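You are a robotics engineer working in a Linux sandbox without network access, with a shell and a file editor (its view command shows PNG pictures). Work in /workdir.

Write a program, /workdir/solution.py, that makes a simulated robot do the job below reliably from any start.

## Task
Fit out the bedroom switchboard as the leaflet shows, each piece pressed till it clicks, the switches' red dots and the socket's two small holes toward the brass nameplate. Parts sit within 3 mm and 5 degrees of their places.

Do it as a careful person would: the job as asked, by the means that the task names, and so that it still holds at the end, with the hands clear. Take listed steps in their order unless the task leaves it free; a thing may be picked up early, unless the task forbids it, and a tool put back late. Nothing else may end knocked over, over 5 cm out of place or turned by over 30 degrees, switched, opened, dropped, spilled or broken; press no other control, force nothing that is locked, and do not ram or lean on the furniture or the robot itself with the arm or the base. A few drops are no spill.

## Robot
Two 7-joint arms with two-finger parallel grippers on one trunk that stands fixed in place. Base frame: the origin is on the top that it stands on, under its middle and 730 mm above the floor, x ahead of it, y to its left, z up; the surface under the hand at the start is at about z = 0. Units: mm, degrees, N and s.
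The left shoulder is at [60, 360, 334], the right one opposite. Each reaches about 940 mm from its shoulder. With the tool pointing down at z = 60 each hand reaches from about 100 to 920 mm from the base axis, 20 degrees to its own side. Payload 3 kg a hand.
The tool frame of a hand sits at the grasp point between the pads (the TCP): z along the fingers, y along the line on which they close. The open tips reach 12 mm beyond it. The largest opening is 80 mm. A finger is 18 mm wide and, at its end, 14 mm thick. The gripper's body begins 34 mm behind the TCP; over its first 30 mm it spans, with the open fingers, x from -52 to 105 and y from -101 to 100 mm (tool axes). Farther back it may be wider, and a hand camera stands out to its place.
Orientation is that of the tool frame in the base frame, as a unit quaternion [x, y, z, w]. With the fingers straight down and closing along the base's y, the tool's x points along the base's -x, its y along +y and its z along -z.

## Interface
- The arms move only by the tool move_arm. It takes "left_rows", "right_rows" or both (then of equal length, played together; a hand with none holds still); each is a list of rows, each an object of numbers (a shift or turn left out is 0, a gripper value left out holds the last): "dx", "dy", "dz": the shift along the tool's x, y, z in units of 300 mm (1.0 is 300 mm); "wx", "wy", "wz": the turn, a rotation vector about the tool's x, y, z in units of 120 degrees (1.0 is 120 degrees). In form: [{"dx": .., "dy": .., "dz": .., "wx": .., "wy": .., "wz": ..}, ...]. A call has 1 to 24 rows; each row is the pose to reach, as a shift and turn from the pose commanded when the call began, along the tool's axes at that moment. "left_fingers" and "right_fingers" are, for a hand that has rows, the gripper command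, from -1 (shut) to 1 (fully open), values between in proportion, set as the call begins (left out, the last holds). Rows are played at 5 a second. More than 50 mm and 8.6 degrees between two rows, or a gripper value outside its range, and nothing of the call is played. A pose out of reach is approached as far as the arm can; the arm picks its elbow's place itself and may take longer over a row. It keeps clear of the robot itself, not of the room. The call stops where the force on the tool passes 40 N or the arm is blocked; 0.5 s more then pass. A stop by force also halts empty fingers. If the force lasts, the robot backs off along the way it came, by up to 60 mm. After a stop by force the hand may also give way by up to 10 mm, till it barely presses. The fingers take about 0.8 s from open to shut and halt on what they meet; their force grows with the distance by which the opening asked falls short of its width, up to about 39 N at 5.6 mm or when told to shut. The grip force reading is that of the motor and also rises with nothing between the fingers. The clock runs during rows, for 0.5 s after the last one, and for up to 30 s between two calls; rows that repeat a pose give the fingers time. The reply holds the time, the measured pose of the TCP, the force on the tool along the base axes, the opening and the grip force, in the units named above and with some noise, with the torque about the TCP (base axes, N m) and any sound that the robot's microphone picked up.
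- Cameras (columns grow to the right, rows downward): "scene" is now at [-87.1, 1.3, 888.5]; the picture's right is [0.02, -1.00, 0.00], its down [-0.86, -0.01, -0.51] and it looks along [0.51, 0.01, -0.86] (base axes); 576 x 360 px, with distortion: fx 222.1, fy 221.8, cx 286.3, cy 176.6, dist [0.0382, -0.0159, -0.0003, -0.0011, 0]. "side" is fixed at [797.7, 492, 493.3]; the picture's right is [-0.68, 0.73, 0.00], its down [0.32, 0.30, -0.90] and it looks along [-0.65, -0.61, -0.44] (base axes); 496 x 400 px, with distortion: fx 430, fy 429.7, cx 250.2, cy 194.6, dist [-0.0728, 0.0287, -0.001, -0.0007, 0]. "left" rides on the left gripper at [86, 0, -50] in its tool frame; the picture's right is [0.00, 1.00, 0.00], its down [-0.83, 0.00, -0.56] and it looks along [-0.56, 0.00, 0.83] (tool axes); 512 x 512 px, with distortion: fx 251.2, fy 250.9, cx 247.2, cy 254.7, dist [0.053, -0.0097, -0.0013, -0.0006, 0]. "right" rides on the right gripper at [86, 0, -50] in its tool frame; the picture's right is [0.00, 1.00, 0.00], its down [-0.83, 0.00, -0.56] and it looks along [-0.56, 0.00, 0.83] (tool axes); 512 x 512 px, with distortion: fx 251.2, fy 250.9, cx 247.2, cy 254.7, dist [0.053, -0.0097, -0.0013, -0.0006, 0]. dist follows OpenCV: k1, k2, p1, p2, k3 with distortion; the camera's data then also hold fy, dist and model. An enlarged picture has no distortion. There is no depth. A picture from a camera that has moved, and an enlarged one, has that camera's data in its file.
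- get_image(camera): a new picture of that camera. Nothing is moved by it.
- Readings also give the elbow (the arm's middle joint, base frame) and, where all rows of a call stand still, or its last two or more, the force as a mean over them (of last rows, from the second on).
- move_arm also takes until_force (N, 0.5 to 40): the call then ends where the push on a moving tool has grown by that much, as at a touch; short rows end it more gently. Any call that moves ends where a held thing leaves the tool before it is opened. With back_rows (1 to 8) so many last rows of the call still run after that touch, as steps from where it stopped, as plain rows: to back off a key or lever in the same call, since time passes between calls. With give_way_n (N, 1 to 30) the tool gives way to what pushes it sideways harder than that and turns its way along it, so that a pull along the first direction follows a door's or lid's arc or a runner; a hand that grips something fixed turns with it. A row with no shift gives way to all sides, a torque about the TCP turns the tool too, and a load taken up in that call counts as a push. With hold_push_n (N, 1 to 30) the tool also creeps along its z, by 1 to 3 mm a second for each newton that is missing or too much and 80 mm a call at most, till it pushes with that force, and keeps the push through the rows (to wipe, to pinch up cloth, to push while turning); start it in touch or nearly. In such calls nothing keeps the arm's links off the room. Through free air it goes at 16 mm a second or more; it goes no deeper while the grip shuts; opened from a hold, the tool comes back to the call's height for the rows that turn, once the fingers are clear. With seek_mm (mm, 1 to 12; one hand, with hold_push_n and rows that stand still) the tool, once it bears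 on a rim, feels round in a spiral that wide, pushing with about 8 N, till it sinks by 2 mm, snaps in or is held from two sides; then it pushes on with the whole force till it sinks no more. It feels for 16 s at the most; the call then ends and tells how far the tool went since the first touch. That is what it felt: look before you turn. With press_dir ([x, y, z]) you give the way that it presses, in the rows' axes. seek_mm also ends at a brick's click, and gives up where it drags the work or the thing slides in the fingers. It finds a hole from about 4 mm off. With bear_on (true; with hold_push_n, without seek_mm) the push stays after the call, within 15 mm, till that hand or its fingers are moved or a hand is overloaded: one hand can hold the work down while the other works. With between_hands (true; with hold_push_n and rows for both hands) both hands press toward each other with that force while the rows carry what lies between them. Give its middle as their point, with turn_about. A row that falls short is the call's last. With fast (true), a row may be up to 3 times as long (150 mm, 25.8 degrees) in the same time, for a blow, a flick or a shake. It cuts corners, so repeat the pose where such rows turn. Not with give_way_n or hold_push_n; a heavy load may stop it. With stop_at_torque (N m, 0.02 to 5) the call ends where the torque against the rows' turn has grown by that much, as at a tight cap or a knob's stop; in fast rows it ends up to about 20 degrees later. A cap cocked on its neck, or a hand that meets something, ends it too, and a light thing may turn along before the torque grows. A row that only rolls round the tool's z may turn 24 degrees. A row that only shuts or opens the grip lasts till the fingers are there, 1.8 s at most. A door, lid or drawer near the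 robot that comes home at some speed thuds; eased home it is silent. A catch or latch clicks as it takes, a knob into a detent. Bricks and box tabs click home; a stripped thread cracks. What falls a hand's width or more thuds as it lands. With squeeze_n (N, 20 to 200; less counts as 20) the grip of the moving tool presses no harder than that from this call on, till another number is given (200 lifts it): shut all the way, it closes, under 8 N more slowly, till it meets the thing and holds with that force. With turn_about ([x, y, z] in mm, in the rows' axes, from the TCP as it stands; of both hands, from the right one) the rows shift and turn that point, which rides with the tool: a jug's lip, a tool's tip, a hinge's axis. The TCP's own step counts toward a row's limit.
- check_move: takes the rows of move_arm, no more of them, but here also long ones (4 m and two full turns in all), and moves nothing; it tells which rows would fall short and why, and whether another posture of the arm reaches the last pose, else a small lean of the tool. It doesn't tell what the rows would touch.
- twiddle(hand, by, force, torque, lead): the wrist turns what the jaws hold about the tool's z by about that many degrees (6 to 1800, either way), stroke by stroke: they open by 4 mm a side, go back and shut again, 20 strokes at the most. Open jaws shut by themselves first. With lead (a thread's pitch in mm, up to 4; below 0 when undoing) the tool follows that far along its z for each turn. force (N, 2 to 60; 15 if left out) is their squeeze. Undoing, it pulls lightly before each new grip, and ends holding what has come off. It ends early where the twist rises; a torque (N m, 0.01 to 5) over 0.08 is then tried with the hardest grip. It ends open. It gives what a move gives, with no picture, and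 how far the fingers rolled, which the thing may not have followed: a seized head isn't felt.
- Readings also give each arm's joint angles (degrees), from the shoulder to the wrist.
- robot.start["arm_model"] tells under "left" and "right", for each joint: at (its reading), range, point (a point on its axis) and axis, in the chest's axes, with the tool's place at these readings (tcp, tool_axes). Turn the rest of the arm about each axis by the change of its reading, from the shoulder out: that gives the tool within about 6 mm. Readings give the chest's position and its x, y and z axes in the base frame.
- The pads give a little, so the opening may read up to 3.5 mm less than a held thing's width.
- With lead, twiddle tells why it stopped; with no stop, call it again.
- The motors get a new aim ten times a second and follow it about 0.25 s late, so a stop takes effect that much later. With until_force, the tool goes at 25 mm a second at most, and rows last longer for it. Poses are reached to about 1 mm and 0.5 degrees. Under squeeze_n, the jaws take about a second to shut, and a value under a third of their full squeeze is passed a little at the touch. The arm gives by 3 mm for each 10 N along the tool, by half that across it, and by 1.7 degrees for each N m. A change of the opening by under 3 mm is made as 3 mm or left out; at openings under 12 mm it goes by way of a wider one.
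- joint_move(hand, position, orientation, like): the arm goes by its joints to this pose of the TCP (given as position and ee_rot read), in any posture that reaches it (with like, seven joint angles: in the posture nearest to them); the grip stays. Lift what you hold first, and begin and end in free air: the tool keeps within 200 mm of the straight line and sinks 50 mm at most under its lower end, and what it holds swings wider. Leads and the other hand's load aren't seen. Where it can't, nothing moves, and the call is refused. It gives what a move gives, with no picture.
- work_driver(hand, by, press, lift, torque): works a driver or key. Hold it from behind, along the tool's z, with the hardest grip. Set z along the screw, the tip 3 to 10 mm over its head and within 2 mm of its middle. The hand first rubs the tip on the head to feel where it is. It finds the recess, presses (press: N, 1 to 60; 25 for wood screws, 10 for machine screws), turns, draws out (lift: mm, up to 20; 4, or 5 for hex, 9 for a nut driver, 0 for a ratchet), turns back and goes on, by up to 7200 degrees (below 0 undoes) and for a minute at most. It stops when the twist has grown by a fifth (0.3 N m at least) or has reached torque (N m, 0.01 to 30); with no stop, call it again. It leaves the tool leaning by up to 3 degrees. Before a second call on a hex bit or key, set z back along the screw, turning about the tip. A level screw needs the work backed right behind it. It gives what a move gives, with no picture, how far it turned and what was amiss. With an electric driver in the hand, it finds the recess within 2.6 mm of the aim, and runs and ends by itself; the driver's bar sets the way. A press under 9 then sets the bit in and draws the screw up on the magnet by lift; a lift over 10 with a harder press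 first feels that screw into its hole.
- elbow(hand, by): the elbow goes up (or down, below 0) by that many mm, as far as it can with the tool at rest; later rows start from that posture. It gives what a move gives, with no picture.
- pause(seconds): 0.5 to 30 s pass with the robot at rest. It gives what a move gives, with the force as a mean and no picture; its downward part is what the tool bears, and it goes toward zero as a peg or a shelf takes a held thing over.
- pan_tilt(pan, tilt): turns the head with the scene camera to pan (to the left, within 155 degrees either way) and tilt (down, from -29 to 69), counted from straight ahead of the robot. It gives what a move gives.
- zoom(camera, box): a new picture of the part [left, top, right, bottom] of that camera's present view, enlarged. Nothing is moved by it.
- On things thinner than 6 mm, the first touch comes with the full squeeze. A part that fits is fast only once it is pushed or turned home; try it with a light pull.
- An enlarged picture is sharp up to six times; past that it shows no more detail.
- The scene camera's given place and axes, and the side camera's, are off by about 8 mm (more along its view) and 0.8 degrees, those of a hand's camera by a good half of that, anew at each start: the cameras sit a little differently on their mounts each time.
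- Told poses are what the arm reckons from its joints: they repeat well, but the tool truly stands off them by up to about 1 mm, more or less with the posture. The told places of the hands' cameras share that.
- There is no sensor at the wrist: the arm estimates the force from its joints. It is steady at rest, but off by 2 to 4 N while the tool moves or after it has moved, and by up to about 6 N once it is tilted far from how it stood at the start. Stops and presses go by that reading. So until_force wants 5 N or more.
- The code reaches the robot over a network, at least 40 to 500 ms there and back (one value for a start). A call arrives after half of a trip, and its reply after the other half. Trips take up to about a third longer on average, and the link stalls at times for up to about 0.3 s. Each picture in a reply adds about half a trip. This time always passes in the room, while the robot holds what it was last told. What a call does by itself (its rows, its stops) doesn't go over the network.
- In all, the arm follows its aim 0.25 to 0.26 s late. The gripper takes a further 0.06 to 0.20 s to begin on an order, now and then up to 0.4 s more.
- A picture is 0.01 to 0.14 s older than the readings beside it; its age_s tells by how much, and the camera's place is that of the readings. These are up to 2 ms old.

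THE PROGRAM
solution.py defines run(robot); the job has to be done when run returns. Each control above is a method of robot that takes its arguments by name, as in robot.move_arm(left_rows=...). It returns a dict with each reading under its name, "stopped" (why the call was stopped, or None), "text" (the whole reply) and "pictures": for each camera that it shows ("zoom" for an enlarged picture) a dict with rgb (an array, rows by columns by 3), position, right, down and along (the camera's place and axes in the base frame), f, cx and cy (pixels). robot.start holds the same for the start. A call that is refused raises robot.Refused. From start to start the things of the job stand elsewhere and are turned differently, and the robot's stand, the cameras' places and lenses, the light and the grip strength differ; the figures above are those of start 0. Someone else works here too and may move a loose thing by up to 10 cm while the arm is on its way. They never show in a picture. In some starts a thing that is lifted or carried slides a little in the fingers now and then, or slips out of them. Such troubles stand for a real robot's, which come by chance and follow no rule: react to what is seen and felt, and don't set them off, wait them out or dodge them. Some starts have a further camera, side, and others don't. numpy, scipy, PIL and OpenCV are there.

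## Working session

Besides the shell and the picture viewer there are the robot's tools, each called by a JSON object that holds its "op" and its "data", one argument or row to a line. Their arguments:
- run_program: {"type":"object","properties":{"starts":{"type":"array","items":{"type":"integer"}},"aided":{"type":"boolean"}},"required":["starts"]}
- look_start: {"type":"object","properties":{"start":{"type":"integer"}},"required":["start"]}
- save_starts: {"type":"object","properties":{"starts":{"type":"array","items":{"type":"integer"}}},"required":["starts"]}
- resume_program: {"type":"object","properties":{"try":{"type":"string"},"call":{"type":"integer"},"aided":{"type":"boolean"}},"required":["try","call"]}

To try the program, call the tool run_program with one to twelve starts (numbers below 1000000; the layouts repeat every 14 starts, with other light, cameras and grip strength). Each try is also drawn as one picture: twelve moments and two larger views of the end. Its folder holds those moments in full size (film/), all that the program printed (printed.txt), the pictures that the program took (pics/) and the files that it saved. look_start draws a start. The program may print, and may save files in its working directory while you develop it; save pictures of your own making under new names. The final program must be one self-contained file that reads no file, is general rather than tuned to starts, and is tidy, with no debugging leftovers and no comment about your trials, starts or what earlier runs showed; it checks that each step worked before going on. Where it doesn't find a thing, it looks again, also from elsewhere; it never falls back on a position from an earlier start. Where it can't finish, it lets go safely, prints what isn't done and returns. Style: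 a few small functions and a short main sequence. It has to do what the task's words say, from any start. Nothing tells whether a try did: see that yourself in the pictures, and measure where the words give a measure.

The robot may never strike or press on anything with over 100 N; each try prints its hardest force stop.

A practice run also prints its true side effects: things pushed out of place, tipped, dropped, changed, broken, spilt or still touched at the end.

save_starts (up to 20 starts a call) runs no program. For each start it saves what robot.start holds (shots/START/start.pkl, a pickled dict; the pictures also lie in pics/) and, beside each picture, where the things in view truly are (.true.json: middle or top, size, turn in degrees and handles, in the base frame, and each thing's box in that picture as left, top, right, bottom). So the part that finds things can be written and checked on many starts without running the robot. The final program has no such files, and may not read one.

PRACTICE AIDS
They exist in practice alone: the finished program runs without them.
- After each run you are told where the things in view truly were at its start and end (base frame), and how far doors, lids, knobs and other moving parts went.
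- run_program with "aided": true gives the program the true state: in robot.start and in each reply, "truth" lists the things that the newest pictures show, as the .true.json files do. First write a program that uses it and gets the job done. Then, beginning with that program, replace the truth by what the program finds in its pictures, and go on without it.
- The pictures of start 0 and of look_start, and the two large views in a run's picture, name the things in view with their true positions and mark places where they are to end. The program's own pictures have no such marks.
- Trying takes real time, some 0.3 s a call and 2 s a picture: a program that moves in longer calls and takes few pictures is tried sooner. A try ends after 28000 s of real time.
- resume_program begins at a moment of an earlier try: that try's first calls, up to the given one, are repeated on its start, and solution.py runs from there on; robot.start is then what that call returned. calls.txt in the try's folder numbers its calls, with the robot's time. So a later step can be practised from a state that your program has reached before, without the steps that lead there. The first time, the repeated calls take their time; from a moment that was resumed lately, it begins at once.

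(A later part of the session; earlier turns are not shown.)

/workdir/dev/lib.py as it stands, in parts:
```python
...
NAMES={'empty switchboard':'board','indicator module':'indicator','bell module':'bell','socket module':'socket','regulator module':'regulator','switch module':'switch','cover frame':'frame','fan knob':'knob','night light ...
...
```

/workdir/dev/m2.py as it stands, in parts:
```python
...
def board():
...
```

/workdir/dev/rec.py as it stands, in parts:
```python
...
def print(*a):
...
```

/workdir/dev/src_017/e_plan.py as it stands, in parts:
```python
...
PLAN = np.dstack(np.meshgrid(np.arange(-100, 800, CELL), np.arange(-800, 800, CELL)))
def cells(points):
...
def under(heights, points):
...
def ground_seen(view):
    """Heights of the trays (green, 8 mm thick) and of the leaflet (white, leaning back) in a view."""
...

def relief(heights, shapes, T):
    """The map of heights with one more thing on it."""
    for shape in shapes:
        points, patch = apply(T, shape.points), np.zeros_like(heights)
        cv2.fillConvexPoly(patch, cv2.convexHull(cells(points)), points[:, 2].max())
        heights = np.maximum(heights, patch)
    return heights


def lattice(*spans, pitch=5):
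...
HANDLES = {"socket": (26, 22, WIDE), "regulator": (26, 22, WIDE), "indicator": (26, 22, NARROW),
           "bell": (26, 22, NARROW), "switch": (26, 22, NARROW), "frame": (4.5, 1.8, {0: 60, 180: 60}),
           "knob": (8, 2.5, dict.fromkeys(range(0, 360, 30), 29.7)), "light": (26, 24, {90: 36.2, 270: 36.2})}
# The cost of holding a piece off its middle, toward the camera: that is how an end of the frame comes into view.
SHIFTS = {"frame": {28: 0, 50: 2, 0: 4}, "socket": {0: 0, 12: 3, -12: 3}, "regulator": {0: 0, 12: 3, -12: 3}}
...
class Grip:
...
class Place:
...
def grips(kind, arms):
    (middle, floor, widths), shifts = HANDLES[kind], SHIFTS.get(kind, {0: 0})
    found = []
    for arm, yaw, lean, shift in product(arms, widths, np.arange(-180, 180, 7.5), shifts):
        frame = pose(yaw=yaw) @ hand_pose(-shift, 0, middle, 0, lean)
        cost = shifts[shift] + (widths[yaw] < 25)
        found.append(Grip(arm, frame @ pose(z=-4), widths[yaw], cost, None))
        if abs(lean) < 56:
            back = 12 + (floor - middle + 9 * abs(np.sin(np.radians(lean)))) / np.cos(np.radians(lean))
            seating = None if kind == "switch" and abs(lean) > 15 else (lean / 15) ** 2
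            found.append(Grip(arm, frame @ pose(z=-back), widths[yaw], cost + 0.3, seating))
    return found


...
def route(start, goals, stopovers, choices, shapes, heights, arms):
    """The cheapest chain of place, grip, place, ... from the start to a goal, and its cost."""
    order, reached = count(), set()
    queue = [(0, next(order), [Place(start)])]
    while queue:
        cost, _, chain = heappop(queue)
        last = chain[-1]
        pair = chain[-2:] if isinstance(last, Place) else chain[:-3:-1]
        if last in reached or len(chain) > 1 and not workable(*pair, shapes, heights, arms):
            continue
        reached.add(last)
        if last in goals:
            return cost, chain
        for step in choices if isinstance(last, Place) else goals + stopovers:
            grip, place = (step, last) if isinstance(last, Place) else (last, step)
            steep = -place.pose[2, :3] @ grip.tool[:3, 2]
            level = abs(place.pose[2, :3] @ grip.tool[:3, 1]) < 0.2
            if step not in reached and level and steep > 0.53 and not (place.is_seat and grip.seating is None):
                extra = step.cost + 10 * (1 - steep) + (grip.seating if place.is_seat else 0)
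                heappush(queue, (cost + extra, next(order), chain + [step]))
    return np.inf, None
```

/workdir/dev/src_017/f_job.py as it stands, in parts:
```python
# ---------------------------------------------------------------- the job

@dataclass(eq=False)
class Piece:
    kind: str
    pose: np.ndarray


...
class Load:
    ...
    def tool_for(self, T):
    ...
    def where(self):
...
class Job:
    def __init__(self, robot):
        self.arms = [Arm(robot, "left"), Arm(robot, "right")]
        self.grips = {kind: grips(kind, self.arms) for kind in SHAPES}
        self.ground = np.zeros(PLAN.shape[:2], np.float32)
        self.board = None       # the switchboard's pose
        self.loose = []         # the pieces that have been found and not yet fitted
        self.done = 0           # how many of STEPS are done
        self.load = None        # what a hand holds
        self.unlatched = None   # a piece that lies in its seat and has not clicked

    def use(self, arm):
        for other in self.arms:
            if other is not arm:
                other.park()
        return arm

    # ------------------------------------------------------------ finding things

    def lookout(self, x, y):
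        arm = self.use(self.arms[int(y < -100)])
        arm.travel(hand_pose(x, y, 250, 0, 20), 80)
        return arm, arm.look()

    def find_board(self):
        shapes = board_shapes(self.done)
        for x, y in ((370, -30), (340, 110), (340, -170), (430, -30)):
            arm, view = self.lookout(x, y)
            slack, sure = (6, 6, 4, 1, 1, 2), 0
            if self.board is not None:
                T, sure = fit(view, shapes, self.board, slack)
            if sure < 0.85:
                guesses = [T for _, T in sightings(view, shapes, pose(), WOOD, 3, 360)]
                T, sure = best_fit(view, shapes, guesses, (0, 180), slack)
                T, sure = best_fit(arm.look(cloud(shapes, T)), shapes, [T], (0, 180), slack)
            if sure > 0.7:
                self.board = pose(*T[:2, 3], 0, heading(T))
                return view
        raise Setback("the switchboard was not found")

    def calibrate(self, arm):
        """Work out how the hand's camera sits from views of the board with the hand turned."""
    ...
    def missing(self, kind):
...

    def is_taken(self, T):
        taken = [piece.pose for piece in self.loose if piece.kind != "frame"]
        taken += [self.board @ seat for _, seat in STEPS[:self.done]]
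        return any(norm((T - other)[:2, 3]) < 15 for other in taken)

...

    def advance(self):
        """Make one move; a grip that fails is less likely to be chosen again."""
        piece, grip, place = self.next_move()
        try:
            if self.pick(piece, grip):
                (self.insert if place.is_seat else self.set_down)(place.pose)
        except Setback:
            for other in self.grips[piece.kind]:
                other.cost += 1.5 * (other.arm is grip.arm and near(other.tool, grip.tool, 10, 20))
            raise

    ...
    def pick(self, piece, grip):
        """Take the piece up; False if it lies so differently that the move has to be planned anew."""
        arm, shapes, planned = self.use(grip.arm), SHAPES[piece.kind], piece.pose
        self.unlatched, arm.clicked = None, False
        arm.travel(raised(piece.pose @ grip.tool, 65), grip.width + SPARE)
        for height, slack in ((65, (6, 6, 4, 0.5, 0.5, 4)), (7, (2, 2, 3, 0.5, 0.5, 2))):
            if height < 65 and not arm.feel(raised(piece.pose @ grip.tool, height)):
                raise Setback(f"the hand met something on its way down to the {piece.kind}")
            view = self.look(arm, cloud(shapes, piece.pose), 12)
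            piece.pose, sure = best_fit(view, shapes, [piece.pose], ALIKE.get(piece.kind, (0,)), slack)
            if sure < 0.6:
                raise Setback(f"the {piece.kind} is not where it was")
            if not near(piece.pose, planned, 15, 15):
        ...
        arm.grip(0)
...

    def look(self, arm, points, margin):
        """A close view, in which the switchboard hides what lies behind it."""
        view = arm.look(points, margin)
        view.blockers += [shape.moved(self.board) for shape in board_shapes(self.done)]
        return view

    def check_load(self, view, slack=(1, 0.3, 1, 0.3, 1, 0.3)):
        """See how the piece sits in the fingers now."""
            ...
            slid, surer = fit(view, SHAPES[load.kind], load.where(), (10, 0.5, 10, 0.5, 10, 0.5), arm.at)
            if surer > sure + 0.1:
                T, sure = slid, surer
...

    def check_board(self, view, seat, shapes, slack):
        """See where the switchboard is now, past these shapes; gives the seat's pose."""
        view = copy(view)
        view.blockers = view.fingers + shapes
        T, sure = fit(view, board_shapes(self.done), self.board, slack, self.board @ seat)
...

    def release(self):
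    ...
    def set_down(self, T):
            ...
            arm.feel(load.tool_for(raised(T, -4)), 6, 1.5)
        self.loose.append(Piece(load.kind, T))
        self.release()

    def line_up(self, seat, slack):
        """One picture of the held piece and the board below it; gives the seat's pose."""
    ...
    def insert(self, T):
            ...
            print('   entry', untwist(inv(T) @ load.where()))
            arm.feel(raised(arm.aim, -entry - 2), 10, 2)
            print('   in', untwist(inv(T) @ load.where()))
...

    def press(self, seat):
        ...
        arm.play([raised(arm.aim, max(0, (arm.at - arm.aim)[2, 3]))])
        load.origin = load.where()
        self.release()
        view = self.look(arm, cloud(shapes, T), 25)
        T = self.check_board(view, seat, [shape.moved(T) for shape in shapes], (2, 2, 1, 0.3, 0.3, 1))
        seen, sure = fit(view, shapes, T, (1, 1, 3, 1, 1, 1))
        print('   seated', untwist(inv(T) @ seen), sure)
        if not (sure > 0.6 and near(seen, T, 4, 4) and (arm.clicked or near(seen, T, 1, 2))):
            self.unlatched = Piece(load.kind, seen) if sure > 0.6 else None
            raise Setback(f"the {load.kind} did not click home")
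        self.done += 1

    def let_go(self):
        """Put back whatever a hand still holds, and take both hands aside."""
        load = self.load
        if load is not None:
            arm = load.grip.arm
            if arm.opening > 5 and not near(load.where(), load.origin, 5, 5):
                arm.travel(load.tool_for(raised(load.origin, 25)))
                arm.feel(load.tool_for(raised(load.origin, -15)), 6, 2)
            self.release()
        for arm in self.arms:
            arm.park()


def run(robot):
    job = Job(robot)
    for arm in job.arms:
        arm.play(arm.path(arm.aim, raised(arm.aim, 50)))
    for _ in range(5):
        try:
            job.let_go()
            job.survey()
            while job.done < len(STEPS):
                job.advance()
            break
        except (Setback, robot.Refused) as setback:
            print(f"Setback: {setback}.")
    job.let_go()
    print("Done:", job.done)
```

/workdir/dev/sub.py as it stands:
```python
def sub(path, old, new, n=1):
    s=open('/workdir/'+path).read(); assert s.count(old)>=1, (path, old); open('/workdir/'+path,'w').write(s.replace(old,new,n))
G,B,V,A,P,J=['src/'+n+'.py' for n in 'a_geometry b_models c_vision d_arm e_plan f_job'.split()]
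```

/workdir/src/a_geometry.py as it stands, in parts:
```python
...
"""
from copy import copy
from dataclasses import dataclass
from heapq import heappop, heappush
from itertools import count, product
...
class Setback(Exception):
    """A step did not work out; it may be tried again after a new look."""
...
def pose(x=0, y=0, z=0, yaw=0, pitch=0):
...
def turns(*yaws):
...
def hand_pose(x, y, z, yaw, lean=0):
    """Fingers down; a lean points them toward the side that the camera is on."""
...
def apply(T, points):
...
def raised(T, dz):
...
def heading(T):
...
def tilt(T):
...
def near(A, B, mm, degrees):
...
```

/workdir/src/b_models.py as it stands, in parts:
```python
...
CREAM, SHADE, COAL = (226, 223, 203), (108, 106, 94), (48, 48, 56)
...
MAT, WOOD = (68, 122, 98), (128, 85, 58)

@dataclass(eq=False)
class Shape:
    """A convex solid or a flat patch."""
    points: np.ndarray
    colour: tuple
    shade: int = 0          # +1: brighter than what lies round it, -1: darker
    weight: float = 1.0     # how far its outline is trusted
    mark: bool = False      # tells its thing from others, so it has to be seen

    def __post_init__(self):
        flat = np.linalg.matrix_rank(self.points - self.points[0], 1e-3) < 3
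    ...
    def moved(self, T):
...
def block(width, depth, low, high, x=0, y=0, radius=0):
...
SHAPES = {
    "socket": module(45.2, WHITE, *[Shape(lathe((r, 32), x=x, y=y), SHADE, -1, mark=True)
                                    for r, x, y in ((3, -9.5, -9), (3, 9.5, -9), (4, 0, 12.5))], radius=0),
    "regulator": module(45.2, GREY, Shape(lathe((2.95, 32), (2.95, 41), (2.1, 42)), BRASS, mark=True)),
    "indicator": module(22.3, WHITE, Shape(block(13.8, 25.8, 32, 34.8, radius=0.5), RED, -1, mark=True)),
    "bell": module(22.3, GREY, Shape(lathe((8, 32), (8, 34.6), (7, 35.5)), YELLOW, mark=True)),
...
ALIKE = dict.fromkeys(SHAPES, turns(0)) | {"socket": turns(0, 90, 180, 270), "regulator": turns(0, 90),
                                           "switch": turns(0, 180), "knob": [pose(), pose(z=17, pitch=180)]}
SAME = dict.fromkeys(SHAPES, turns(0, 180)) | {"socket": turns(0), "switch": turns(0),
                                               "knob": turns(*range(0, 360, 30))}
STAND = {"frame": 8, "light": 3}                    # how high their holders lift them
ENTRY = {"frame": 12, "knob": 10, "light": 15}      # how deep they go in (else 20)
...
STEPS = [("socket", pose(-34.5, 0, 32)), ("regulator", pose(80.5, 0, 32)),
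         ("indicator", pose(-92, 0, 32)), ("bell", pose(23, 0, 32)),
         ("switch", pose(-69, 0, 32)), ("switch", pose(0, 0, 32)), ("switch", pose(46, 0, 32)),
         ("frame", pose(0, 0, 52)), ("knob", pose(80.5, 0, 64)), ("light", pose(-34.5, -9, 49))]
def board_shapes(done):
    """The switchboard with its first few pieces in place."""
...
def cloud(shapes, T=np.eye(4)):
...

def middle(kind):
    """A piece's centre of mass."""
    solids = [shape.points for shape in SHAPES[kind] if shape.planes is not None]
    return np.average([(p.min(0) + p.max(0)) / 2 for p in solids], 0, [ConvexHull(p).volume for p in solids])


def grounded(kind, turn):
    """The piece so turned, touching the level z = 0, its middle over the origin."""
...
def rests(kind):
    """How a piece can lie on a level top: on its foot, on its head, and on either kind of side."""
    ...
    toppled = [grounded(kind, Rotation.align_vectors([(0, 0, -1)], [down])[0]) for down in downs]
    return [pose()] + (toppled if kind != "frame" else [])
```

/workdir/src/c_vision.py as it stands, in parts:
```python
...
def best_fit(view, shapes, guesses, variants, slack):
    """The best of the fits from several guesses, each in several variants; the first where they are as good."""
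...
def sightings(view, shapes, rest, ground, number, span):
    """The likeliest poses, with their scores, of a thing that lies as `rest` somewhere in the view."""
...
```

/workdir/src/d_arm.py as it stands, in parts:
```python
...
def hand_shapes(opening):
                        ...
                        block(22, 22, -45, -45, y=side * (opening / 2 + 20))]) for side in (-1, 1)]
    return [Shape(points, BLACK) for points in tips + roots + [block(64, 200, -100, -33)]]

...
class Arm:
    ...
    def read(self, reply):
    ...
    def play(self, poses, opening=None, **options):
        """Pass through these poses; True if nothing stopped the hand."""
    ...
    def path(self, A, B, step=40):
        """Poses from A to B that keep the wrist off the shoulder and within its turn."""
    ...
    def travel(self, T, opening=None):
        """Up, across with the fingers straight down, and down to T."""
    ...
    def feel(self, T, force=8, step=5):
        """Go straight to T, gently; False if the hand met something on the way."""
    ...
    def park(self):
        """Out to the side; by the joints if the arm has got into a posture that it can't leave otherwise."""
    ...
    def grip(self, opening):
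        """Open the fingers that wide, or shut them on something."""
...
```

View /workdir/pics/a.png

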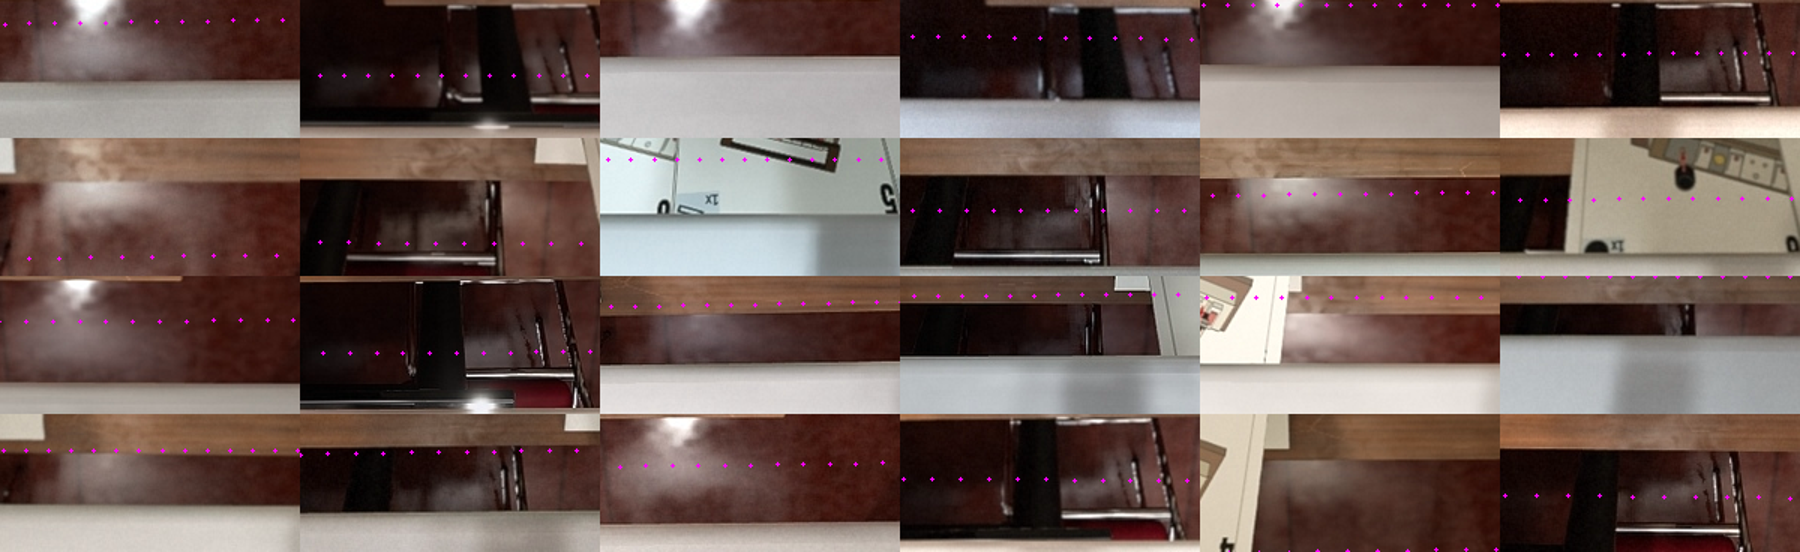

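```bash
cd /workdir; python3 - <<'E'
exec(open('dev/sub.py').read())
sub(A,'block(64, 200, -100, -33)','block(64, 200, -100, -36.5)')
sub(B,'''def middle(kind):
    """A piece's centre of mass."""
    solids = [shape.points for shape in SHAPES[kind] if shape.planes is not None]
    return np.average([(p.min(0) + p.max(0)) / 2 for p in solids], 0, [ConvexHull(p).volume for p in solids])
''','''@cache
def middle(kind):
    """A piece's centre of mass."""
    solids = [shape.points for shape in SHAPES[kind] if shape.planes is not None]
    return np.average([(p.min(0) + p.max(0)) / 2 for p in solids], 0, [ConvexHull(p).volume for p in solids])
''')
sub(G,'from heapq','from functools import cache\nfrom heapq')
sub(G,'from copy import copy','from contextlib import suppress\nfrom copy import copy')
sub(B,'''    return [pose()] + (toppled if kind != "frame" else [])''','''    return [pose()] + {"frame": [], "light": toppled[1:], "knob": toppled[:2]}.get(kind, toppled)''')

# ---- plan
sub(P,'''def relief(heights, shapes, T):
    """The map of heights with one more thing on it."""
    for shape in shapes:
        points, patch = apply(T, shape.points), np.zeros_like(heights)
        cv2.fillConvexPoly(patch, cv2.convexHull(cells(points)), points[:, 2].max())
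        heights = np.maximum(heights, patch)
    return heights
''','''def relief(heights, shapes):
    """The map of heights with these shapes on it."""
    for shape in shapes:
        patch = np.zeros_like(heights)
        cv2.fillConvexPoly(patch, cv2.convexHull(cells(shape.points)), shape.points[:, 2].max())
        heights = np.maximum(heights, patch)
    return cv2.dilate(heights, np.ones((3, 3)))
''')
sub(P,'''"light": (26, 24, {90: 36.2, 270: 36.2})}''','''
           "light": (26, 24, {0: 24.2, 90: 36.2, 180: 24.2, 270: 36.2})}''')
sub(P,'29.7)), \n','29.7)),\n')
sub(P,'''    (middle, floor, widths), shifts = HANDLES[kind], SHIFTS.get(kind, {0: 0})
    found = []
    for arm, yaw, lean, shift in product(arms, widths, np.arange(-180, 180, 7.5), shifts):
        frame = pose(yaw=yaw) @ hand_pose(-shift, 0, middle, 0, lean)
        cost = shifts[shift] + (widths[yaw] < 25)
        found.append(Grip(arm, frame @ pose(z=-4), widths[yaw], cost, None))
        if abs(lean) < 56:
            back = 12 + (floor - middle + 9 * abs(np.sin(np.radians(lean)))) / np.cos(np.radians(lean))
''','''    (height, floor, widths), shifts = HANDLES[kind], SHIFTS.get(kind, {0: 0})
    found = []
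    for arm, yaw, lean, shift in product(arms, widths, np.arange(-180, 180, 7.5), shifts):
        frame = pose(yaw=yaw) @ hand_pose(-shift, 0, height, 0, lean)
        cost = shifts[shift] + (widths[yaw] < 25) * (9 if kind == "light" else 1)
        for back in (4, 9, 14) if abs(lean) > 30 else (4,):
            found.append(Grip(arm, frame @ pose(z=-back), widths[yaw], cost + 0.2 * (back - 4), None))
        if abs(lean) < 56:
            back = 12 + (floor - height + 9 * abs(np.sin(np.radians(lean)))) / np.cos(np.radians(lean))
''')
sub(P,'''level = abs(place.pose[2, :3] @ grip.tool[:3, 1]) < 0.2''','''level = abs(place.pose[2, :3] @ grip.tool[:3, 1]) < (0.2 if len(chain) > 1 else 0.4)''')

s=open(J).read()
a=s.index('@dataclass(eq=False)\nclass Piece'); b=s.index('@dataclass\nclass Load')
s=s[:a]+'''@dataclass(eq=False)
class Piece:
    kind: str
    pose: np.ndarray

    def distance(self, other):
        return norm(apply(self.pose, middle(self.kind)) - apply(other.pose, middle(other.kind)))


'''+s[b:]
open(J,'w').write(s)
sub(J,'''        self.unlatched = None   # a piece that lies in its seat and has not clicked
''','''        self.surveys = 0        # how often the table has been looked over
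        self.sure = False       # whether things lie as they were last seen
''')
sub(J,'''    # ------------------------------------------------------------ finding things

    def lookout(self, x, y):
        arm = self.use(self.arms[int(y < -100)])
        arm.travel(hand_pose(x, y, 250, 0, 20), 80)
        return arm, arm.look()
''','''    def scene(self, without=None):
        """The shapes of the board and of the loose pieces, in the base frame."""
        things = [(SHAPES[piece.kind], piece.pose) for piece in self.loose if piece is not without]
        return [shape.moved(T) for shapes, T in things + [(board_shapes(self.done), self.board)] for shape in shapes]

    # ------------------------------------------------------------ finding things

    def lookout(self, x, y):
        """A wide view from above, each survey from a little elsewhere."""
        arm, aside = self.use(self.arms[int(y < -100)]), (0, 1, -1)[self.surveys % 3]
        arm.travel(hand_pose(x, y + 45 * aside, 250, 15 * aside, 20), 80)
        return arm, arm.look()

    def look(self, arm, points, margin, without=None):
        """A close view, in which the things already found hide what lies behind them."""
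        view = arm.look(points, margin)
        view.blockers += self.scene(without)
        return view
''')
sub(J,'''guesses, (0, 180), slack)''','''guesses, turns(0, 180), slack)''')
sub(J,'''[T], (0, 180), slack)''','''[T], turns(0, 180), slack)''')
s=open(J).read()
a=s.index('    def is_taken'); b=s.index('    def advance')
s=s[:a]+'''    def is_new(self, piece):
        known = self.loose + [Piece(kind, self.board @ seat) for kind, seat in STEPS[:self.done]]
        return all(piece.distance(other) > 14 for other in known if (other.kind == "frame") == (piece.kind == "frame"))

    def confirm(self, arm, view, kind, guesses, sway):
        """Look closely at the guesses that the view bears out best, and note the pieces that are there."""
        shapes, slack = SHAPES[kind], (3, 3, 3, sway, sway, 6)
        slides = sorted(range(-36, 37, 6), key=abs) if kind == "frame" else [0]
        fits = [best_fit(view, shapes, [T @ pose(x) for x in slides], ALIKE[kind], slack)
                for T in guesses if self.is_new(Piece(kind, T))]
        found = []
        for T, sure in sorted(fits, key=lambda option: -option[1])[:self.missing(kind) + 3]:
            if sure > 0.45 and sum(surety > 0.85 for _, surety in found) < self.missing(kind):
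                found.append(best_fit(self.look(arm, cloud(shapes, T), 12), shapes, [T], ALIKE[kind], slack))
        for T, sure in sorted(found, key=lambda option: -option[1]):
            if sure > 0.68 and self.missing(kind) and self.is_new(Piece(kind, T)):
                self.loose.append(Piece(kind, T))

    def search_trays(self, arm, view, kind):
        """Look for pieces as they are laid out."""
        seen = sightings(view, SHAPES[kind], pose(z=8 + STAND.get(kind, 0)), MAT, self.missing(kind) + 3, 180)
        self.confirm(arm, view, kind, [T for score, T in seen if score > 0.35], 1)

    def search_anywhere(self, arm, view, kind):
        """Look for pieces that lie any way up on a tray, the table or the board."""
        heights, seen = relief(self.ground, [s.moved(self.board) for s in board_shapes(self.done)]), []
        for rest, (level, ground) in product(rests(kind), ((8, MAT), (0, WOOD), (58, CREAM))):
            for score, T in sightings(view, SHAPES[kind], raised(rest, level), ground, 5, 360):
                if (abs(under(heights, cloud(SHAPES[kind], T)) - level) < 8).any() and self.is_new(Piece(kind, T)):
                    seen.append((score, T))
        seen.sort(key=lambda option: -option[0])
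        self.confirm(arm, view, kind, [T for score, T in seen[:12] if score > 0.3], 4)

    def survey(self):
        """Find the board and the pieces that are still to be fitted, the next of them in its seat too."""
        self.let_go()
        for arm in self.arms[::-1]:
            if not arm.calibrated:
                self.find_board()
                self.calibrate(arm)
        self.loose, view = [], self.find_board()
        self.ground = ground_seen(view)
        kind, seat = STEPS[self.done]
        if self.surveys:
            seats = [raised(self.board @ seat, dz) for dz in range(0, ENTRY.get(kind, 20) + 1, 5)]
            self.confirm(self.arms[0], view, kind, seats, 2)
        for search, lookouts in ((self.search_trays, LOOKOUTS[:2]), (self.search_anywhere, LOOKOUTS)):
            for x, y in lookouts:
                if search == self.search_trays or any(map(self.missing, SHAPES)):
                    arm, view = self.lookout(x, y)
                    view.blockers += self.scene()
                    self.ground = np.maximum(self.ground, ground_seen(view))
                    for kind in filter(self.missing, SHAPES):
                        search(arm, view, kind)
        self.surveys, self.sure = self.surveys + 1, True

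    # ------------------------------------------------------------ choosing a move

    def spots(self, kind, lie, heights, cost):
        """Free, flat places in front of the board where a piece that lies so may be set down."""
        found, points = [], cloud(SHAPES[kind], lie)
        footprint = lattice(*zip(points.min(0)[:2] - 12, points.max(0)[:2] + 12), (0, 0))
        for x, y, turn in product((310, 345, 380), range(-240, 300, 60), (0, 90, 180, 270)):
            T = pose(x, y, 0, heading(self.board) + turn)
            below = under(heights, apply(T, footprint))
            if np.ptp(below) == 0 and below[0] <= 8:
                found.append(Place(raised(T, below[0]) @ lie, cost + abs(x - 345) / 70 + abs(y - self.board[1, 3]) / 200))
        return found

    def plan(self, piece, seats=None):
        """The cost and first move of bringing a piece to a seat, else more nearly upright; without seats, away."""
        kind, heights = piece.kind, relief(self.ground, self.scene(piece))
        lies = [rest @ turn for rest in rests(kind) for turn in turns(0, 180)]
        lie = max(lies, key=lambda T: T[2, :3] @ piece.pose[2, :3])
        spots = [] if kind == "light" and tilt(lie) == 0 else self.spots(kind, lie, heights, 7)

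        def way_to(goals):
            return route(piece.pose, goals, spots, self.grips[kind], SHAPES[kind], heights, self.arms)

        cost, chain = way_to(seats or [spot for spot in spots if piece.distance(Piece(kind, spot.pose)) > 150])
        if seats and not chain:
            lies = [grounded(kind, Rotation.from_euler(axis, sign * angle, degrees=True))
                    for angle, axis, sign in product(np.arange(0, tilt(lie) - 50, 7.5), "xy", (1, -1))]
            cost, chain = way_to([spot for T in lies for spot in self.spots(kind, T, heights, 20 + tilt(T) / 2)])
        return cost, chain and (piece, chain[1], chain[2])

    def next_move(self):
        """The piece to take, the grip, and the place to bring it to."""
        kind, seat = STEPS[self.done]
        seats = [Place(self.board @ seat @ turn, 0, True) for turn in SAME[kind]]
        wanted = [piece for piece in self.loose if piece.kind == kind]
        wanted = [piece for piece in wanted if apply(piece.pose, middle(kind))[2] > 47] or wanted   # on the board
        if not wanted:
            raise Setback(f"no {kind} was found")
        _, move = min((self.plan(piece, seats) for piece in wanted), key=lambda option: option[0])
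        gaps = {other: min(other.distance(piece) for piece in wanted) for other in self.loose}
        for neighbour in sorted(gaps, key=gaps.get):
            if move is None and 0 < gaps[neighbour] < 110:
                _, move = self.plan(neighbour)
        if move is None:
            raise Setback(f"no hand can get at the {kind}")
        return move

'''+s[b:]
open(J,'w').write(s)
sub(J,'''# ---------------------------------------------------------------- the job

''','''# ---------------------------------------------------------------- the job

# From where the table is looked over: the two trays first.
LOOKOUTS = ((370, 290), (380, -360), (370, -30), (300, 120), (300, -180), (420, 480), (420, -520))


''')
sub(J,'''        self.unlatched, arm.clicked = None, False
''','''        arm.clicked, sway = False, 0.5 if tilt(planned) < 3 else 3
''')
sub(J,'''((65, (6, 6, 4, 0.5, 0.5, 4)), (7, (2, 2, 3, 0.5, 0.5, 2)))''','''((65, (6, 6, 4, sway, sway, 4)), (7, (2, 2, 3, sway, sway, 2)))''')
sub(J,'''view = self.look(arm, cloud(shapes, piece.pose), 12)
            piece.pose, sure = best_fit(view, shapes, [piece.pose], ALIKE.get(piece.kind, (0,)), slack)''','''view = self.look(arm, cloud(shapes, piece.pose), 12, piece)
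            piece.pose, sure = best_fit(view, shapes, [piece.pose], ALIKE[piece.kind], slack)''')
sub(J,'''    def look(self, arm, points, margin):
        """A close view, in which the switchboard hides what lies behind it."""
        view = arm.look(points, margin)
        view.blockers += [shape.moved(self.board) for shape in board_shapes(self.done)]
        return view

''','')
sub(J,'if surer > sure + 0.1:','if surer > sure + 0.1 and near(slid, load.where(), 18, 18):')
sub(J,'view.fingers + shapes','view.hand + shapes')
sub(J,'''        self.loose.append(Piece(load.kind, T))
        self.release()
''','''        self.loose.append(Piece(load.kind, T))
        self.release()
        self.sure = any(abs(tilt(T) - tilt(rest)) < 1 for rest in rests(load.kind))     # else it settles by itself
''')
sub(J,'''arm.feel(raised(arm.aim, -entry - 2), 10, 2)''','''arm.feel(raised(arm.aim, -entry + 0.5), 10, 2)''')
sub(J,'''        load.origin = load.where()
        self.release()
        view = self.look(arm, cloud(shapes, T), 25)
        T = self.check_board(view, seat, [shape.moved(T) for shape in shapes], (2, 2, 1, 0.3, 0.3, 1))
''','''        load.origin = load.where()
        self.board = pose(*(load.origin - T)[:2, 3]) @ self.board        # it goes along with the piece
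        self.release()
        T = self.board @ seat
        view = self.look(arm, cloud(shapes, T), 25)
        T = self.check_board(view, seat, [shape.moved(T) for shape in shapes], (3, 3, 1, 0.3, 0.3, 2))
''')
sub(J,'''(arm.clicked or near(seen, T, 1, 2))):
            self.unlatched = Piece(load.kind, seen) if sure > 0.6 else None
''','''(arm.clicked or not free and (seen - T)[2, 3] < 0.8)):
''')
s=open(J).read()
a=s.index('    def let_go')
s=s[:a]+'''    def let_go(self):
        """Put back whatever a hand still holds, or else down where it is, and take both hands aside."""
        load = self.load
        if load is not None:
            arm = load.grip.arm
            if arm.opening > 5 and not near(load.where(), load.origin, 5, 5):
                with suppress(Setback):
                    arm.travel(load.tool_for(raised(load.origin, 25)))
                arm.feel(raised(arm.aim, 10 - arm.aim[2, 3]), 6, 2)
            self.release()
        for arm in self.arms:
            arm.park()


def run(robot):
    job, failed = Job(robot), []
    for arm in job.arms:
        arm.play(arm.path(arm.aim, raised(arm.aim, 50)))
    for _ in range(80):
        if job.done == len(STEPS) or failed.count(job.done) == 7:
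            break
        try:
            if not job.sure:
                job.survey()
            job.advance()
        except (Setback, robot.Refused) as setback:
            print(f"Setback: {setback}.")
            failed.append(job.done)
            job.sure = False
    with suppress(Setback, robot.Refused):
        job.let_go()
    left = [kind for kind, _ in STEPS[job.done:]]
    print(f"Not fitted: {', '.join(left)}." if left else "The switchboard is fitted out.")
'''
open(J,'w').write(s)
E
cat dev/plan_test.py; cat dev/build.sh
```

```text
exec(open('/workdir/dev/lib.py').read())
import json
class R: pass
for s in (eval(sys.argv[1]) if len(sys.argv)>1 else range(14)):
    r=R(); r.start=pickle.load(open(f'shots/{s}/start.pkl','rb')); job=Job(r)
    things={}
    for f in glob.glob(f'shots/{s}/pics/*.true.json'):
        d=json.load(open(f)); d=d if isinstance(d,list) else d.get('things',d)
        for t in d: things[t['name'],tuple(t['centre'])]=t
    for t in things.values():
        T=pose(*t['centre'][:2],t['foot_top_z'][0],t['yaw']); k=NAMES.get(t['name'])
        if k=='board': job.board=T
        elif k: job.loose.append(Piece(k,T))
        elif t['name'] in('module board','cover board'): job.ground=relief(job.ground,[Shape(block(*t['size'][:2],0,8),MAT)],T)
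    line=f'{s} n={len(job.loose)}:'; t0=time.time()
    while job.done<10:
        try: piece,grip,place=job.next_move()
        except Setback as e:
            line+=f' FAIL({e})'; job.loose=[p for p in job.loose if p.kind!=STEPS[job.done][0]]; job.done+=1; continue
        W=piece.pose@grip.tool; lean=np.degrees(np.arcsin(W[2,0]))
        line+=f" {piece.kind[:3]}{'' if place.is_seat else '~'}:{grip.arm.side[0].upper()}{'n' if grip.width<25 else ''}{heading(W):.0f}/{lean:.0f}"+(f"x{grip.tool[0,3]:.0f}" if piece.kind=='frame' else '')+f">{heading(place.pose@grip.tool):.0f}"
        if place.is_seat: job.loose.remove(piece); job.done+=1
        else: piece.pose=place.pose
    print(line,f'{time.time()-t0:.0f}s',flush=True)
#!/bin/sh
cd /workdir
if [ "$1" = final ]; then cat src/[a-z]_*.py > solution.py; else cat src/[a-z]_*.py $1 dev/rec.py > solution.py; fi
python3 -c "import ast;ast.parse(open('solution.py').read())" && wc -l solution.py
```

```bash
cd /workdir; python3 - <<'E'
exec(open('dev/sub.py').read())
sub(J,'''        self.let_go()
        for arm in self.arms[::-1]:''','''        self.surveys += 1
        self.let_go()
        for arm in self.arms[::-1]:''')
sub(J,'if self.surveys:','if self.surveys > 1:')
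sub(J,'self.surveys, self.sure = self.surveys + 1, True','self.sure = True')
sub(J,'(0, 1, -1)[self.surveys % 3]','(-1, 0, 1)[self.surveys % 3]')
sub('dev/plan_test.py',"job.ground=relief(job.ground,[Shape(block(*t['size'][:2],0,8),MAT)],T)","job.ground=relief(job.ground,[Shape(block(*t['size'][:2],0,8),MAT).moved(T)])")
E
cat > dev/tumble_test.py <<'E'
exec(open('/workdir/dev/lib.py').read())
import json
class R: pass
def setup(s):
    r=R(); r.start=pickle.load(open(f'/workdir/shots/{s}/start.pkl','rb')); job=Job(r)
    things={}
    for f in glob.glob(f'/workdir/shots/{s}/pics/*.true.json'):
        d=json.load(open(f)); d=d if isinstance(d,list) else d.get('things',d)
        for t in d: things[t['name'],tuple(t['centre'])]=t
    for t in things.values():
        T=pose(*t['centre'][:2],t['foot_top_z'][0],t['yaw']); k=NAMES.get(t['name'])
        if k=='board': job.board=T
        elif k: job.loose.append(Piece(k,T))
        elif t['name'] in('module board','cover board'): job.ground=relief(job.ground,[Shape(block(*t['size'][:2],0,8),MAT).moved(T)])
    x=PLAN[...,0]; job.ground=np.where((x>470)&(abs(PLAN[...,1]+20)<220),15+1.5*(x-470),job.ground).astype(np.float32)
    return job
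def settle(kind,T,heights):
    p=cloud(SHAPES[kind])-middle(kind); d=-T[2,:3]; H=ConvexHull(p); P=p[H.vertices]
    for _ in range(3000):
        q=P[np.argmax(P@d)]; g=q-(q@d)*d; d=d-0.002*g/max(norm(g),1e-6); d/=norm(d)
    lies=[r@t for r in rests(kind) for t in turns(0,180)]
    lie=max(lies,key=lambda L:-L[2,:3]@d)
    Rr=Rotation.align_vectors([(0,0,1)],[T[:3,:3]@lie[2,:3]])[0]*Rotation.from_matrix(T[:3,:3])
    c=apply(T,middle(kind)); return pose(*c[:2],round(cloud(SHAPES[kind],T)[:,2].min()))@grounded(kind,Rr)
rng=np.random.default_rng(int(sys.argv[1]))
for n in range(int(sys.argv[2])):
    s=rng.integers(14); job=setup(s); job.done=int(rng.choice(eval(sys.argv[3]) if len(sys.argv)>3 else [0,1,2,3,4,5,6,8,9,9])); kind=STEPS[job.done][0]
    for k,_ in STEPS[:job.done]: job.loose.remove(next(p for p in job.loose if p.kind==k))
    piece=next(p for p in job.loose if p.kind==kind); job.loose=[p for p in job.loose if p is piece or p.kind!=kind]
    rest=rests(kind)[rng.integers(1,len(rests(kind)))]; h=relief(job.ground,job.scene(piece)); src=piece.pose[:2,3].copy()
    while True:
        c=src+(job.board[:2,3]-src)*rng.uniform(0,.8)+rng.normal(0,35,2); T=pose(*c,0,rng.uniform(0,360))@rest
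        b=under(h,cloud(SHAPES[kind],T))
        if np.ptp(b)==0 and b[0]<=8: piece.pose=raised(T,b[0]); break
    line=f'L{s} {kind} tilt {tilt(rest):.0f} at {c.round()} yaw {heading(T):.0f}:'; t0=time.time()
    for m in range(7):
        try: p,grip,place=job.next_move()
        except Setback as e: line+=f' FAIL({e})'; break
        W=p.pose@grip.tool; X=place.pose@grip.tool; le=lambda W:np.degrees(np.arcsin(W[2,0]))
        line+=f" {'' if p is piece else p.kind}[{grip.arm.side[0].upper()}{grip.width:.0f} {le(W):.0f}>{le(X):.0f} {'SEAT' if place.is_seat else f't{tilt(place.pose):.0f}'}]"
        if place.is_seat: break
        p.pose=settle(p.kind,place.pose,h)
    print(line,f'{time.time()-t0:.0f}s',flush=True)
E
nproc; (timeout 500 python3 dev/plan_test.py > /tmp/pt.txt 2>&1 &) ; for i in 1 2 3; do timeout 400 python3 dev/tumble_test.py $i 14 > /tmp/tt$i.txt 2>&1 & done; wait; cat /tmp/tt?.txt; cat /tmp/pt.txt | cut -c1-260
```

```text
2
L6 switch tilt 84 at [170. 110.] yaw 152: [R45 2>2 t84] [R45 47>-30 t8] [L45 -0>-0 SEAT] 41s
L13 indicator tilt 84 at [317. 232.] yaw 73: [R45 2>2 t84] [R45 47>-38 SEAT] 11s
L7 indicator tilt 180 at [387. 206.] yaw -14: [L22 45>-37 t98] [R22 28>-37 t15] [L45 7>7 SEAT] 60s
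L10 socket tilt 84 at [274. 291.] yaw -13: [R45 -16>53 t15] [L45 -0>-0 SEAT] 20s
L12 regulator tilt 153 at [281. 230.] yaw 81: [R45 -11>53 t90] [L45 50>-30 SEAT] 51s
L6 switch tilt 80 at [211.  35.] yaw 93: FAIL(no hand can get at the switch) 1s
L12 knob tilt 180 at [ 233. -309.] yaw -121: [R30 45>-30 t105] [R30 -0>-0 t90] [R30 45>-45 SEAT] 43s
L9 switch tilt 80 at [296.  25.] yaw 73: [L22 -2>-2 t80] [L22 50>-30 t0] [L45 -0>-0 t0] [L45 -0>-0 SEAT] 24s
L5 indicator tilt 180 at [315. 185.] yaw -81: [R22 30>-30 t120] [L22 -2>-2 t80] [L22 50>-30 t0] [L45 -0>-0 SEAT] 69s
L11 indicator tilt 180 at [375. 225.] yaw -123: [L45 45>-30 t105] [R45 -17>53 t15] [L45 -0>-0 SEAT] 52s
L4 bell tilt 80 at [287.   9.] yaw 147: [R22 10>10 t80] [L22 50>-30 t0] [L45 -0>-0 SEAT] 34s
L5 regulator tilt 84 at [270. 117.] yaw -60: [L45 2>2 t84] [L45 54>-30 t0] [L45 -0>-0 SEAT] 90s
L2 bell tilt 180 at [127. 243.] yaw -179: switch[R22 -15>-15 t0] FAIL(no hand can get at the bell) 3s
L6 light tilt 101 at [ 329. -363.] yaw 5: [R24 56>-30 t15] [L36 -0>-0 SEAT] 20s
L10 socket tilt 180 at [244. 327.] yaw -7: [R45 -8>45 t128] [L45 38>-38 t105] [L45 -1>-1 t84] [L45 -31>52 t0] [L45 -0>-0 SEAT] 64s
L5 switch tilt 171 at [201. 227.] yaw 8: [L22 44>-30 t98] [L22 -2>-2 t80] [L22 50>-30 t0] [L45 -0>-0 t0] [L45 -0>-0 SEAT] 65s
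L4 switch tilt 171 at [335. 148.] yaw -71: [R22 -14>53 t105] [L22 50>-30 t0] [L45 -0>-0 t0] [L45 -0>-0 SEAT] 50s
L11 socket tilt 180 at [279. 247.] yaw -93: [R45 8>8 t180] [L45 -22>52 t105] [R45 54>-30 t0] [L45 -0>-0 SEAT] 117s
L3 indicator tilt 84 at [286. 206.] yaw -114: bell[R45 -0>-0 t0] [R45 9>9 t84] [R45 47>-30 t7] [L45 -0>-0 SEAT] 36s
L3 light tilt 101 at [ 385. -318.] yaw -109: [R24 -4>52 t45] [L24 49>-38 t15] [L24 -0>-0 SEAT] 46s
L6 knob tilt 180 at [ 260. -300.] yaw -91: FAIL(no hand can get at the knob) 1s
L2 knob tilt 180 at [ 328. -350.] yaw 70: [R30 -22>45 t112] [L30 45>-30 t105] [R30 -0>-0 t90] [R30 45>-45 SEAT] 88s
L7 knob tilt 180 at [ 205. -303.] yaw -115: FAIL(no hand can get at the knob) 1s
L8 bell tilt 180 at [227. 246.] yaw 94: [L22 45>-37 t98] [R22 -28>52 t0] [L45 -0>-0 SEAT] 44s
L8 switch tilt 80 at [268. 235.] yaw 38: [R22 -2>-2 t80] [R22 50>-30 t0] [L45 -0>-0 t0] [L45 -0>-0 SEAT] 35s
L8 switch tilt 84 at [224. 158.] yaw 71: [R45 39>-38 t8] [L45 -0>-0 SEAT] 16s
0 n=10: soc:R-0/-0>-1 reg:L-90/-0>-91 ind:L-90/-0>-91 bel~:R90/-0>89 bel:L-91/-0>-91 swi:L-90/-0>-91 swi~:R90/-0>-1 swi:L-1/-0>-91 swi~:Rn-180/-15>179 swi:L-91/-0>-91 fra:L-176/-0x28>-91 kno:R-26/30>59 lig:R4/-0>-1 14s
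1 n=10: soc:R95/-0>77 reg:R5/-0>-13 ind:L-85/7>-103 bel~:Rn-175/-30>167 bel:L-103/-0>-103 swi:L-85/-0>-103 swi~:Rn-175/-15>167 swi:R77/-0>-103 swi~:Ln5/45>-13 swi:L-103/-0>-103 fra:L11/-0x-28>-103 kno:L-169/-0>-133 lig:L11/-0>-13 9s
2 n=10: soc:R-2/-0>-9 reg:R-2/-0>-9 ind:R88/-0>81 bel~:Rn178/-30>171 bel:L-99/-0>-99 swi:L-92/-0>-99 swi~:Rn178/-15>-9 swi:L-99/-0>-99 swi~:Ln-2/45>-9 swi:L-99/-0>-99 fra:L-3/-0x-28>-99 kno:L-33/-0>111 lig:R-3/-0>-9 9s
3 n=10: soc:R1/-0>11 reg:L-89/7>-79 ind:L-89/-0>-79 bel~:R91/-0>-169 bel:L11/-0>-79 swi:L-89/-0>-79 swi~:R91/-0>11 swi:L11/-0>-79 swi~:Rn-179/-23>-169 swi:L-79/-0>-79 fra:L-172/-0x28>101 kno:R-22/22>71 lig:R8/-0>11 12s
4 n=10: soc:R-0/-0>-1 reg:L-0/7>-1 ind:L-90/-0>-91 bel~:Rn-180/-7>179 bel:L-91/-0>-91 swi:L-90/-0>-91 swi~:R90/-0>-1 swi:L-1/-0>-91 swi~:Rn-180/-30>179 swi:L-91/-0>-91 fra:L178/-0x28>-91 kno:R-32/30>59 lig:R-2/-0>-1 11s
5 n=10: soc:R4/-0>-0 reg:L-86/7>-90 ind:L-86/-0>-90 bel~:R94/-0>90 bel:L-90/-0>-90 swi:L-86/-0>-90 swi~:R94/-0>0 swi:L0/-0>-90 swi~:Ln4/45>-0 swi:L-90/-0>-90 fra:L172/-0x28>-90 kno:R-38/30>60 lig:R-8/-0>-0 14s
6 n=10: soc:R9/7>10 reg:L-81/-0>-80 ind:L-81/-0>-80 bel:L-81/22>-80 swi:L-81/-0>-80 swi:L-81/7>100 swi~:L-81/45>10 swi:L-170/-0>100 fra:R8/30x-21>100 kno:R-82/30>70 lig:R8/7>10 10s
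7 n=10: soc:R-0/-0>9 reg:L-90/-0>-81 ind:L-90/-0>-81 bel~:R90/-0>99 bel:L-81/-0>-81 swi:L-90/-0>-81 swi~:R90/-0>9 swi:L9/-0>-81 swi~:Rn-180/-15>-171 swi:L-81/-0>-81 fra:L175/-0x28>99 kno:R-5/30>69 lig:R-5/-0>9 13s
8 n=10: soc:R-1/-0>1 reg:L-91/15>-89 ind:L-91/-0>-89 bel~:Rn179/-15>-179 bel:L-89/-0>-89 swi:L-91/-0>-89 swi~:R89/-0>1 swi:L1/-0>-89 swi~:Rn179/-30>-179 swi:L-89/-0>-89 fra:L-15/-0x-28>-89 kno:R-15/30>61 lig:R-15/-0>1 11s
9 n=10: soc:R-0/-0>-3 reg:L-90/-0>-93 ind:L-90/-0>-93 bel~:R90/-0>87 bel:L-93/-0>-93 swi:L-90/-0>-93 swi~:R90/-0>-3 swi:L-3/-0>-93 swi~:Rn-180/-15>177 swi:L-93/-0>-93 fra:L-178/-0x28>-93 kno:R-28/30>57 lig:R2/-0>-3 13s
10 n=10: soc:R-172/-0>179 reg:R8/-7>179 ind:R98/-0>89 bel~:Ln8/45>-1 bel:L-91/-0>-91 swi:L-82/-0>-91 swi~:R98/-0>179 swi:L179/-0>-91 swi~:Ln8/52>-1 swi:L-91/-0>-91 fra:L-8/-0x-28>-91 kno:L172/-0>-121 lig:R-8/-0>-1 9s
11 n=10: soc:R-4/-0>-2 reg:L-4/15>-2 ind:L-94/-0>-92 bel~:Rn176/-15>178 bel:L-92/-0>-92 swi:L-94/-0>-92 swi~:R86/-0>-2 swi:L-2/-0>-92 swi~:Rn176/-30>178 swi:L-92/-0>-92 fra:L-171/-0x28>-92 kno:R-51/30>58 lig:R9/-0>-2 14s
12 n=10: soc:R-2/-0>-5 reg:R-2/-0>-5 ind:R88/-0>85 bel~:Rn178/-30>175 bel:L-95/-0>-95 swi:L-92/-0>-95 swi~:Rn178/-7>-5 swi:L-95/-0>-95 swi~:Ln-2/45>-5 swi:L-95/-0>-95 fra:L-6/-0x-28>-95 kno:L174/-7>115 lig:L-6/-0>-5 11s
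13 n=10: soc:R94/-0>79 reg:R4/-0>-11 ind:L-86/7>-101 bel~:Rn-176/-30>169 bel:L-101/-0>-101 swi:L-86/-0>-101 swi~:Rn-176/-15>-11 swi:L-101/-0>-101 swi~:Ln4/45>-11 swi:L-101/-0>-101 fra:L1/-0x-28>-101 kno:L-179/-0>-131 lig:L1/-0>-11 11s
```

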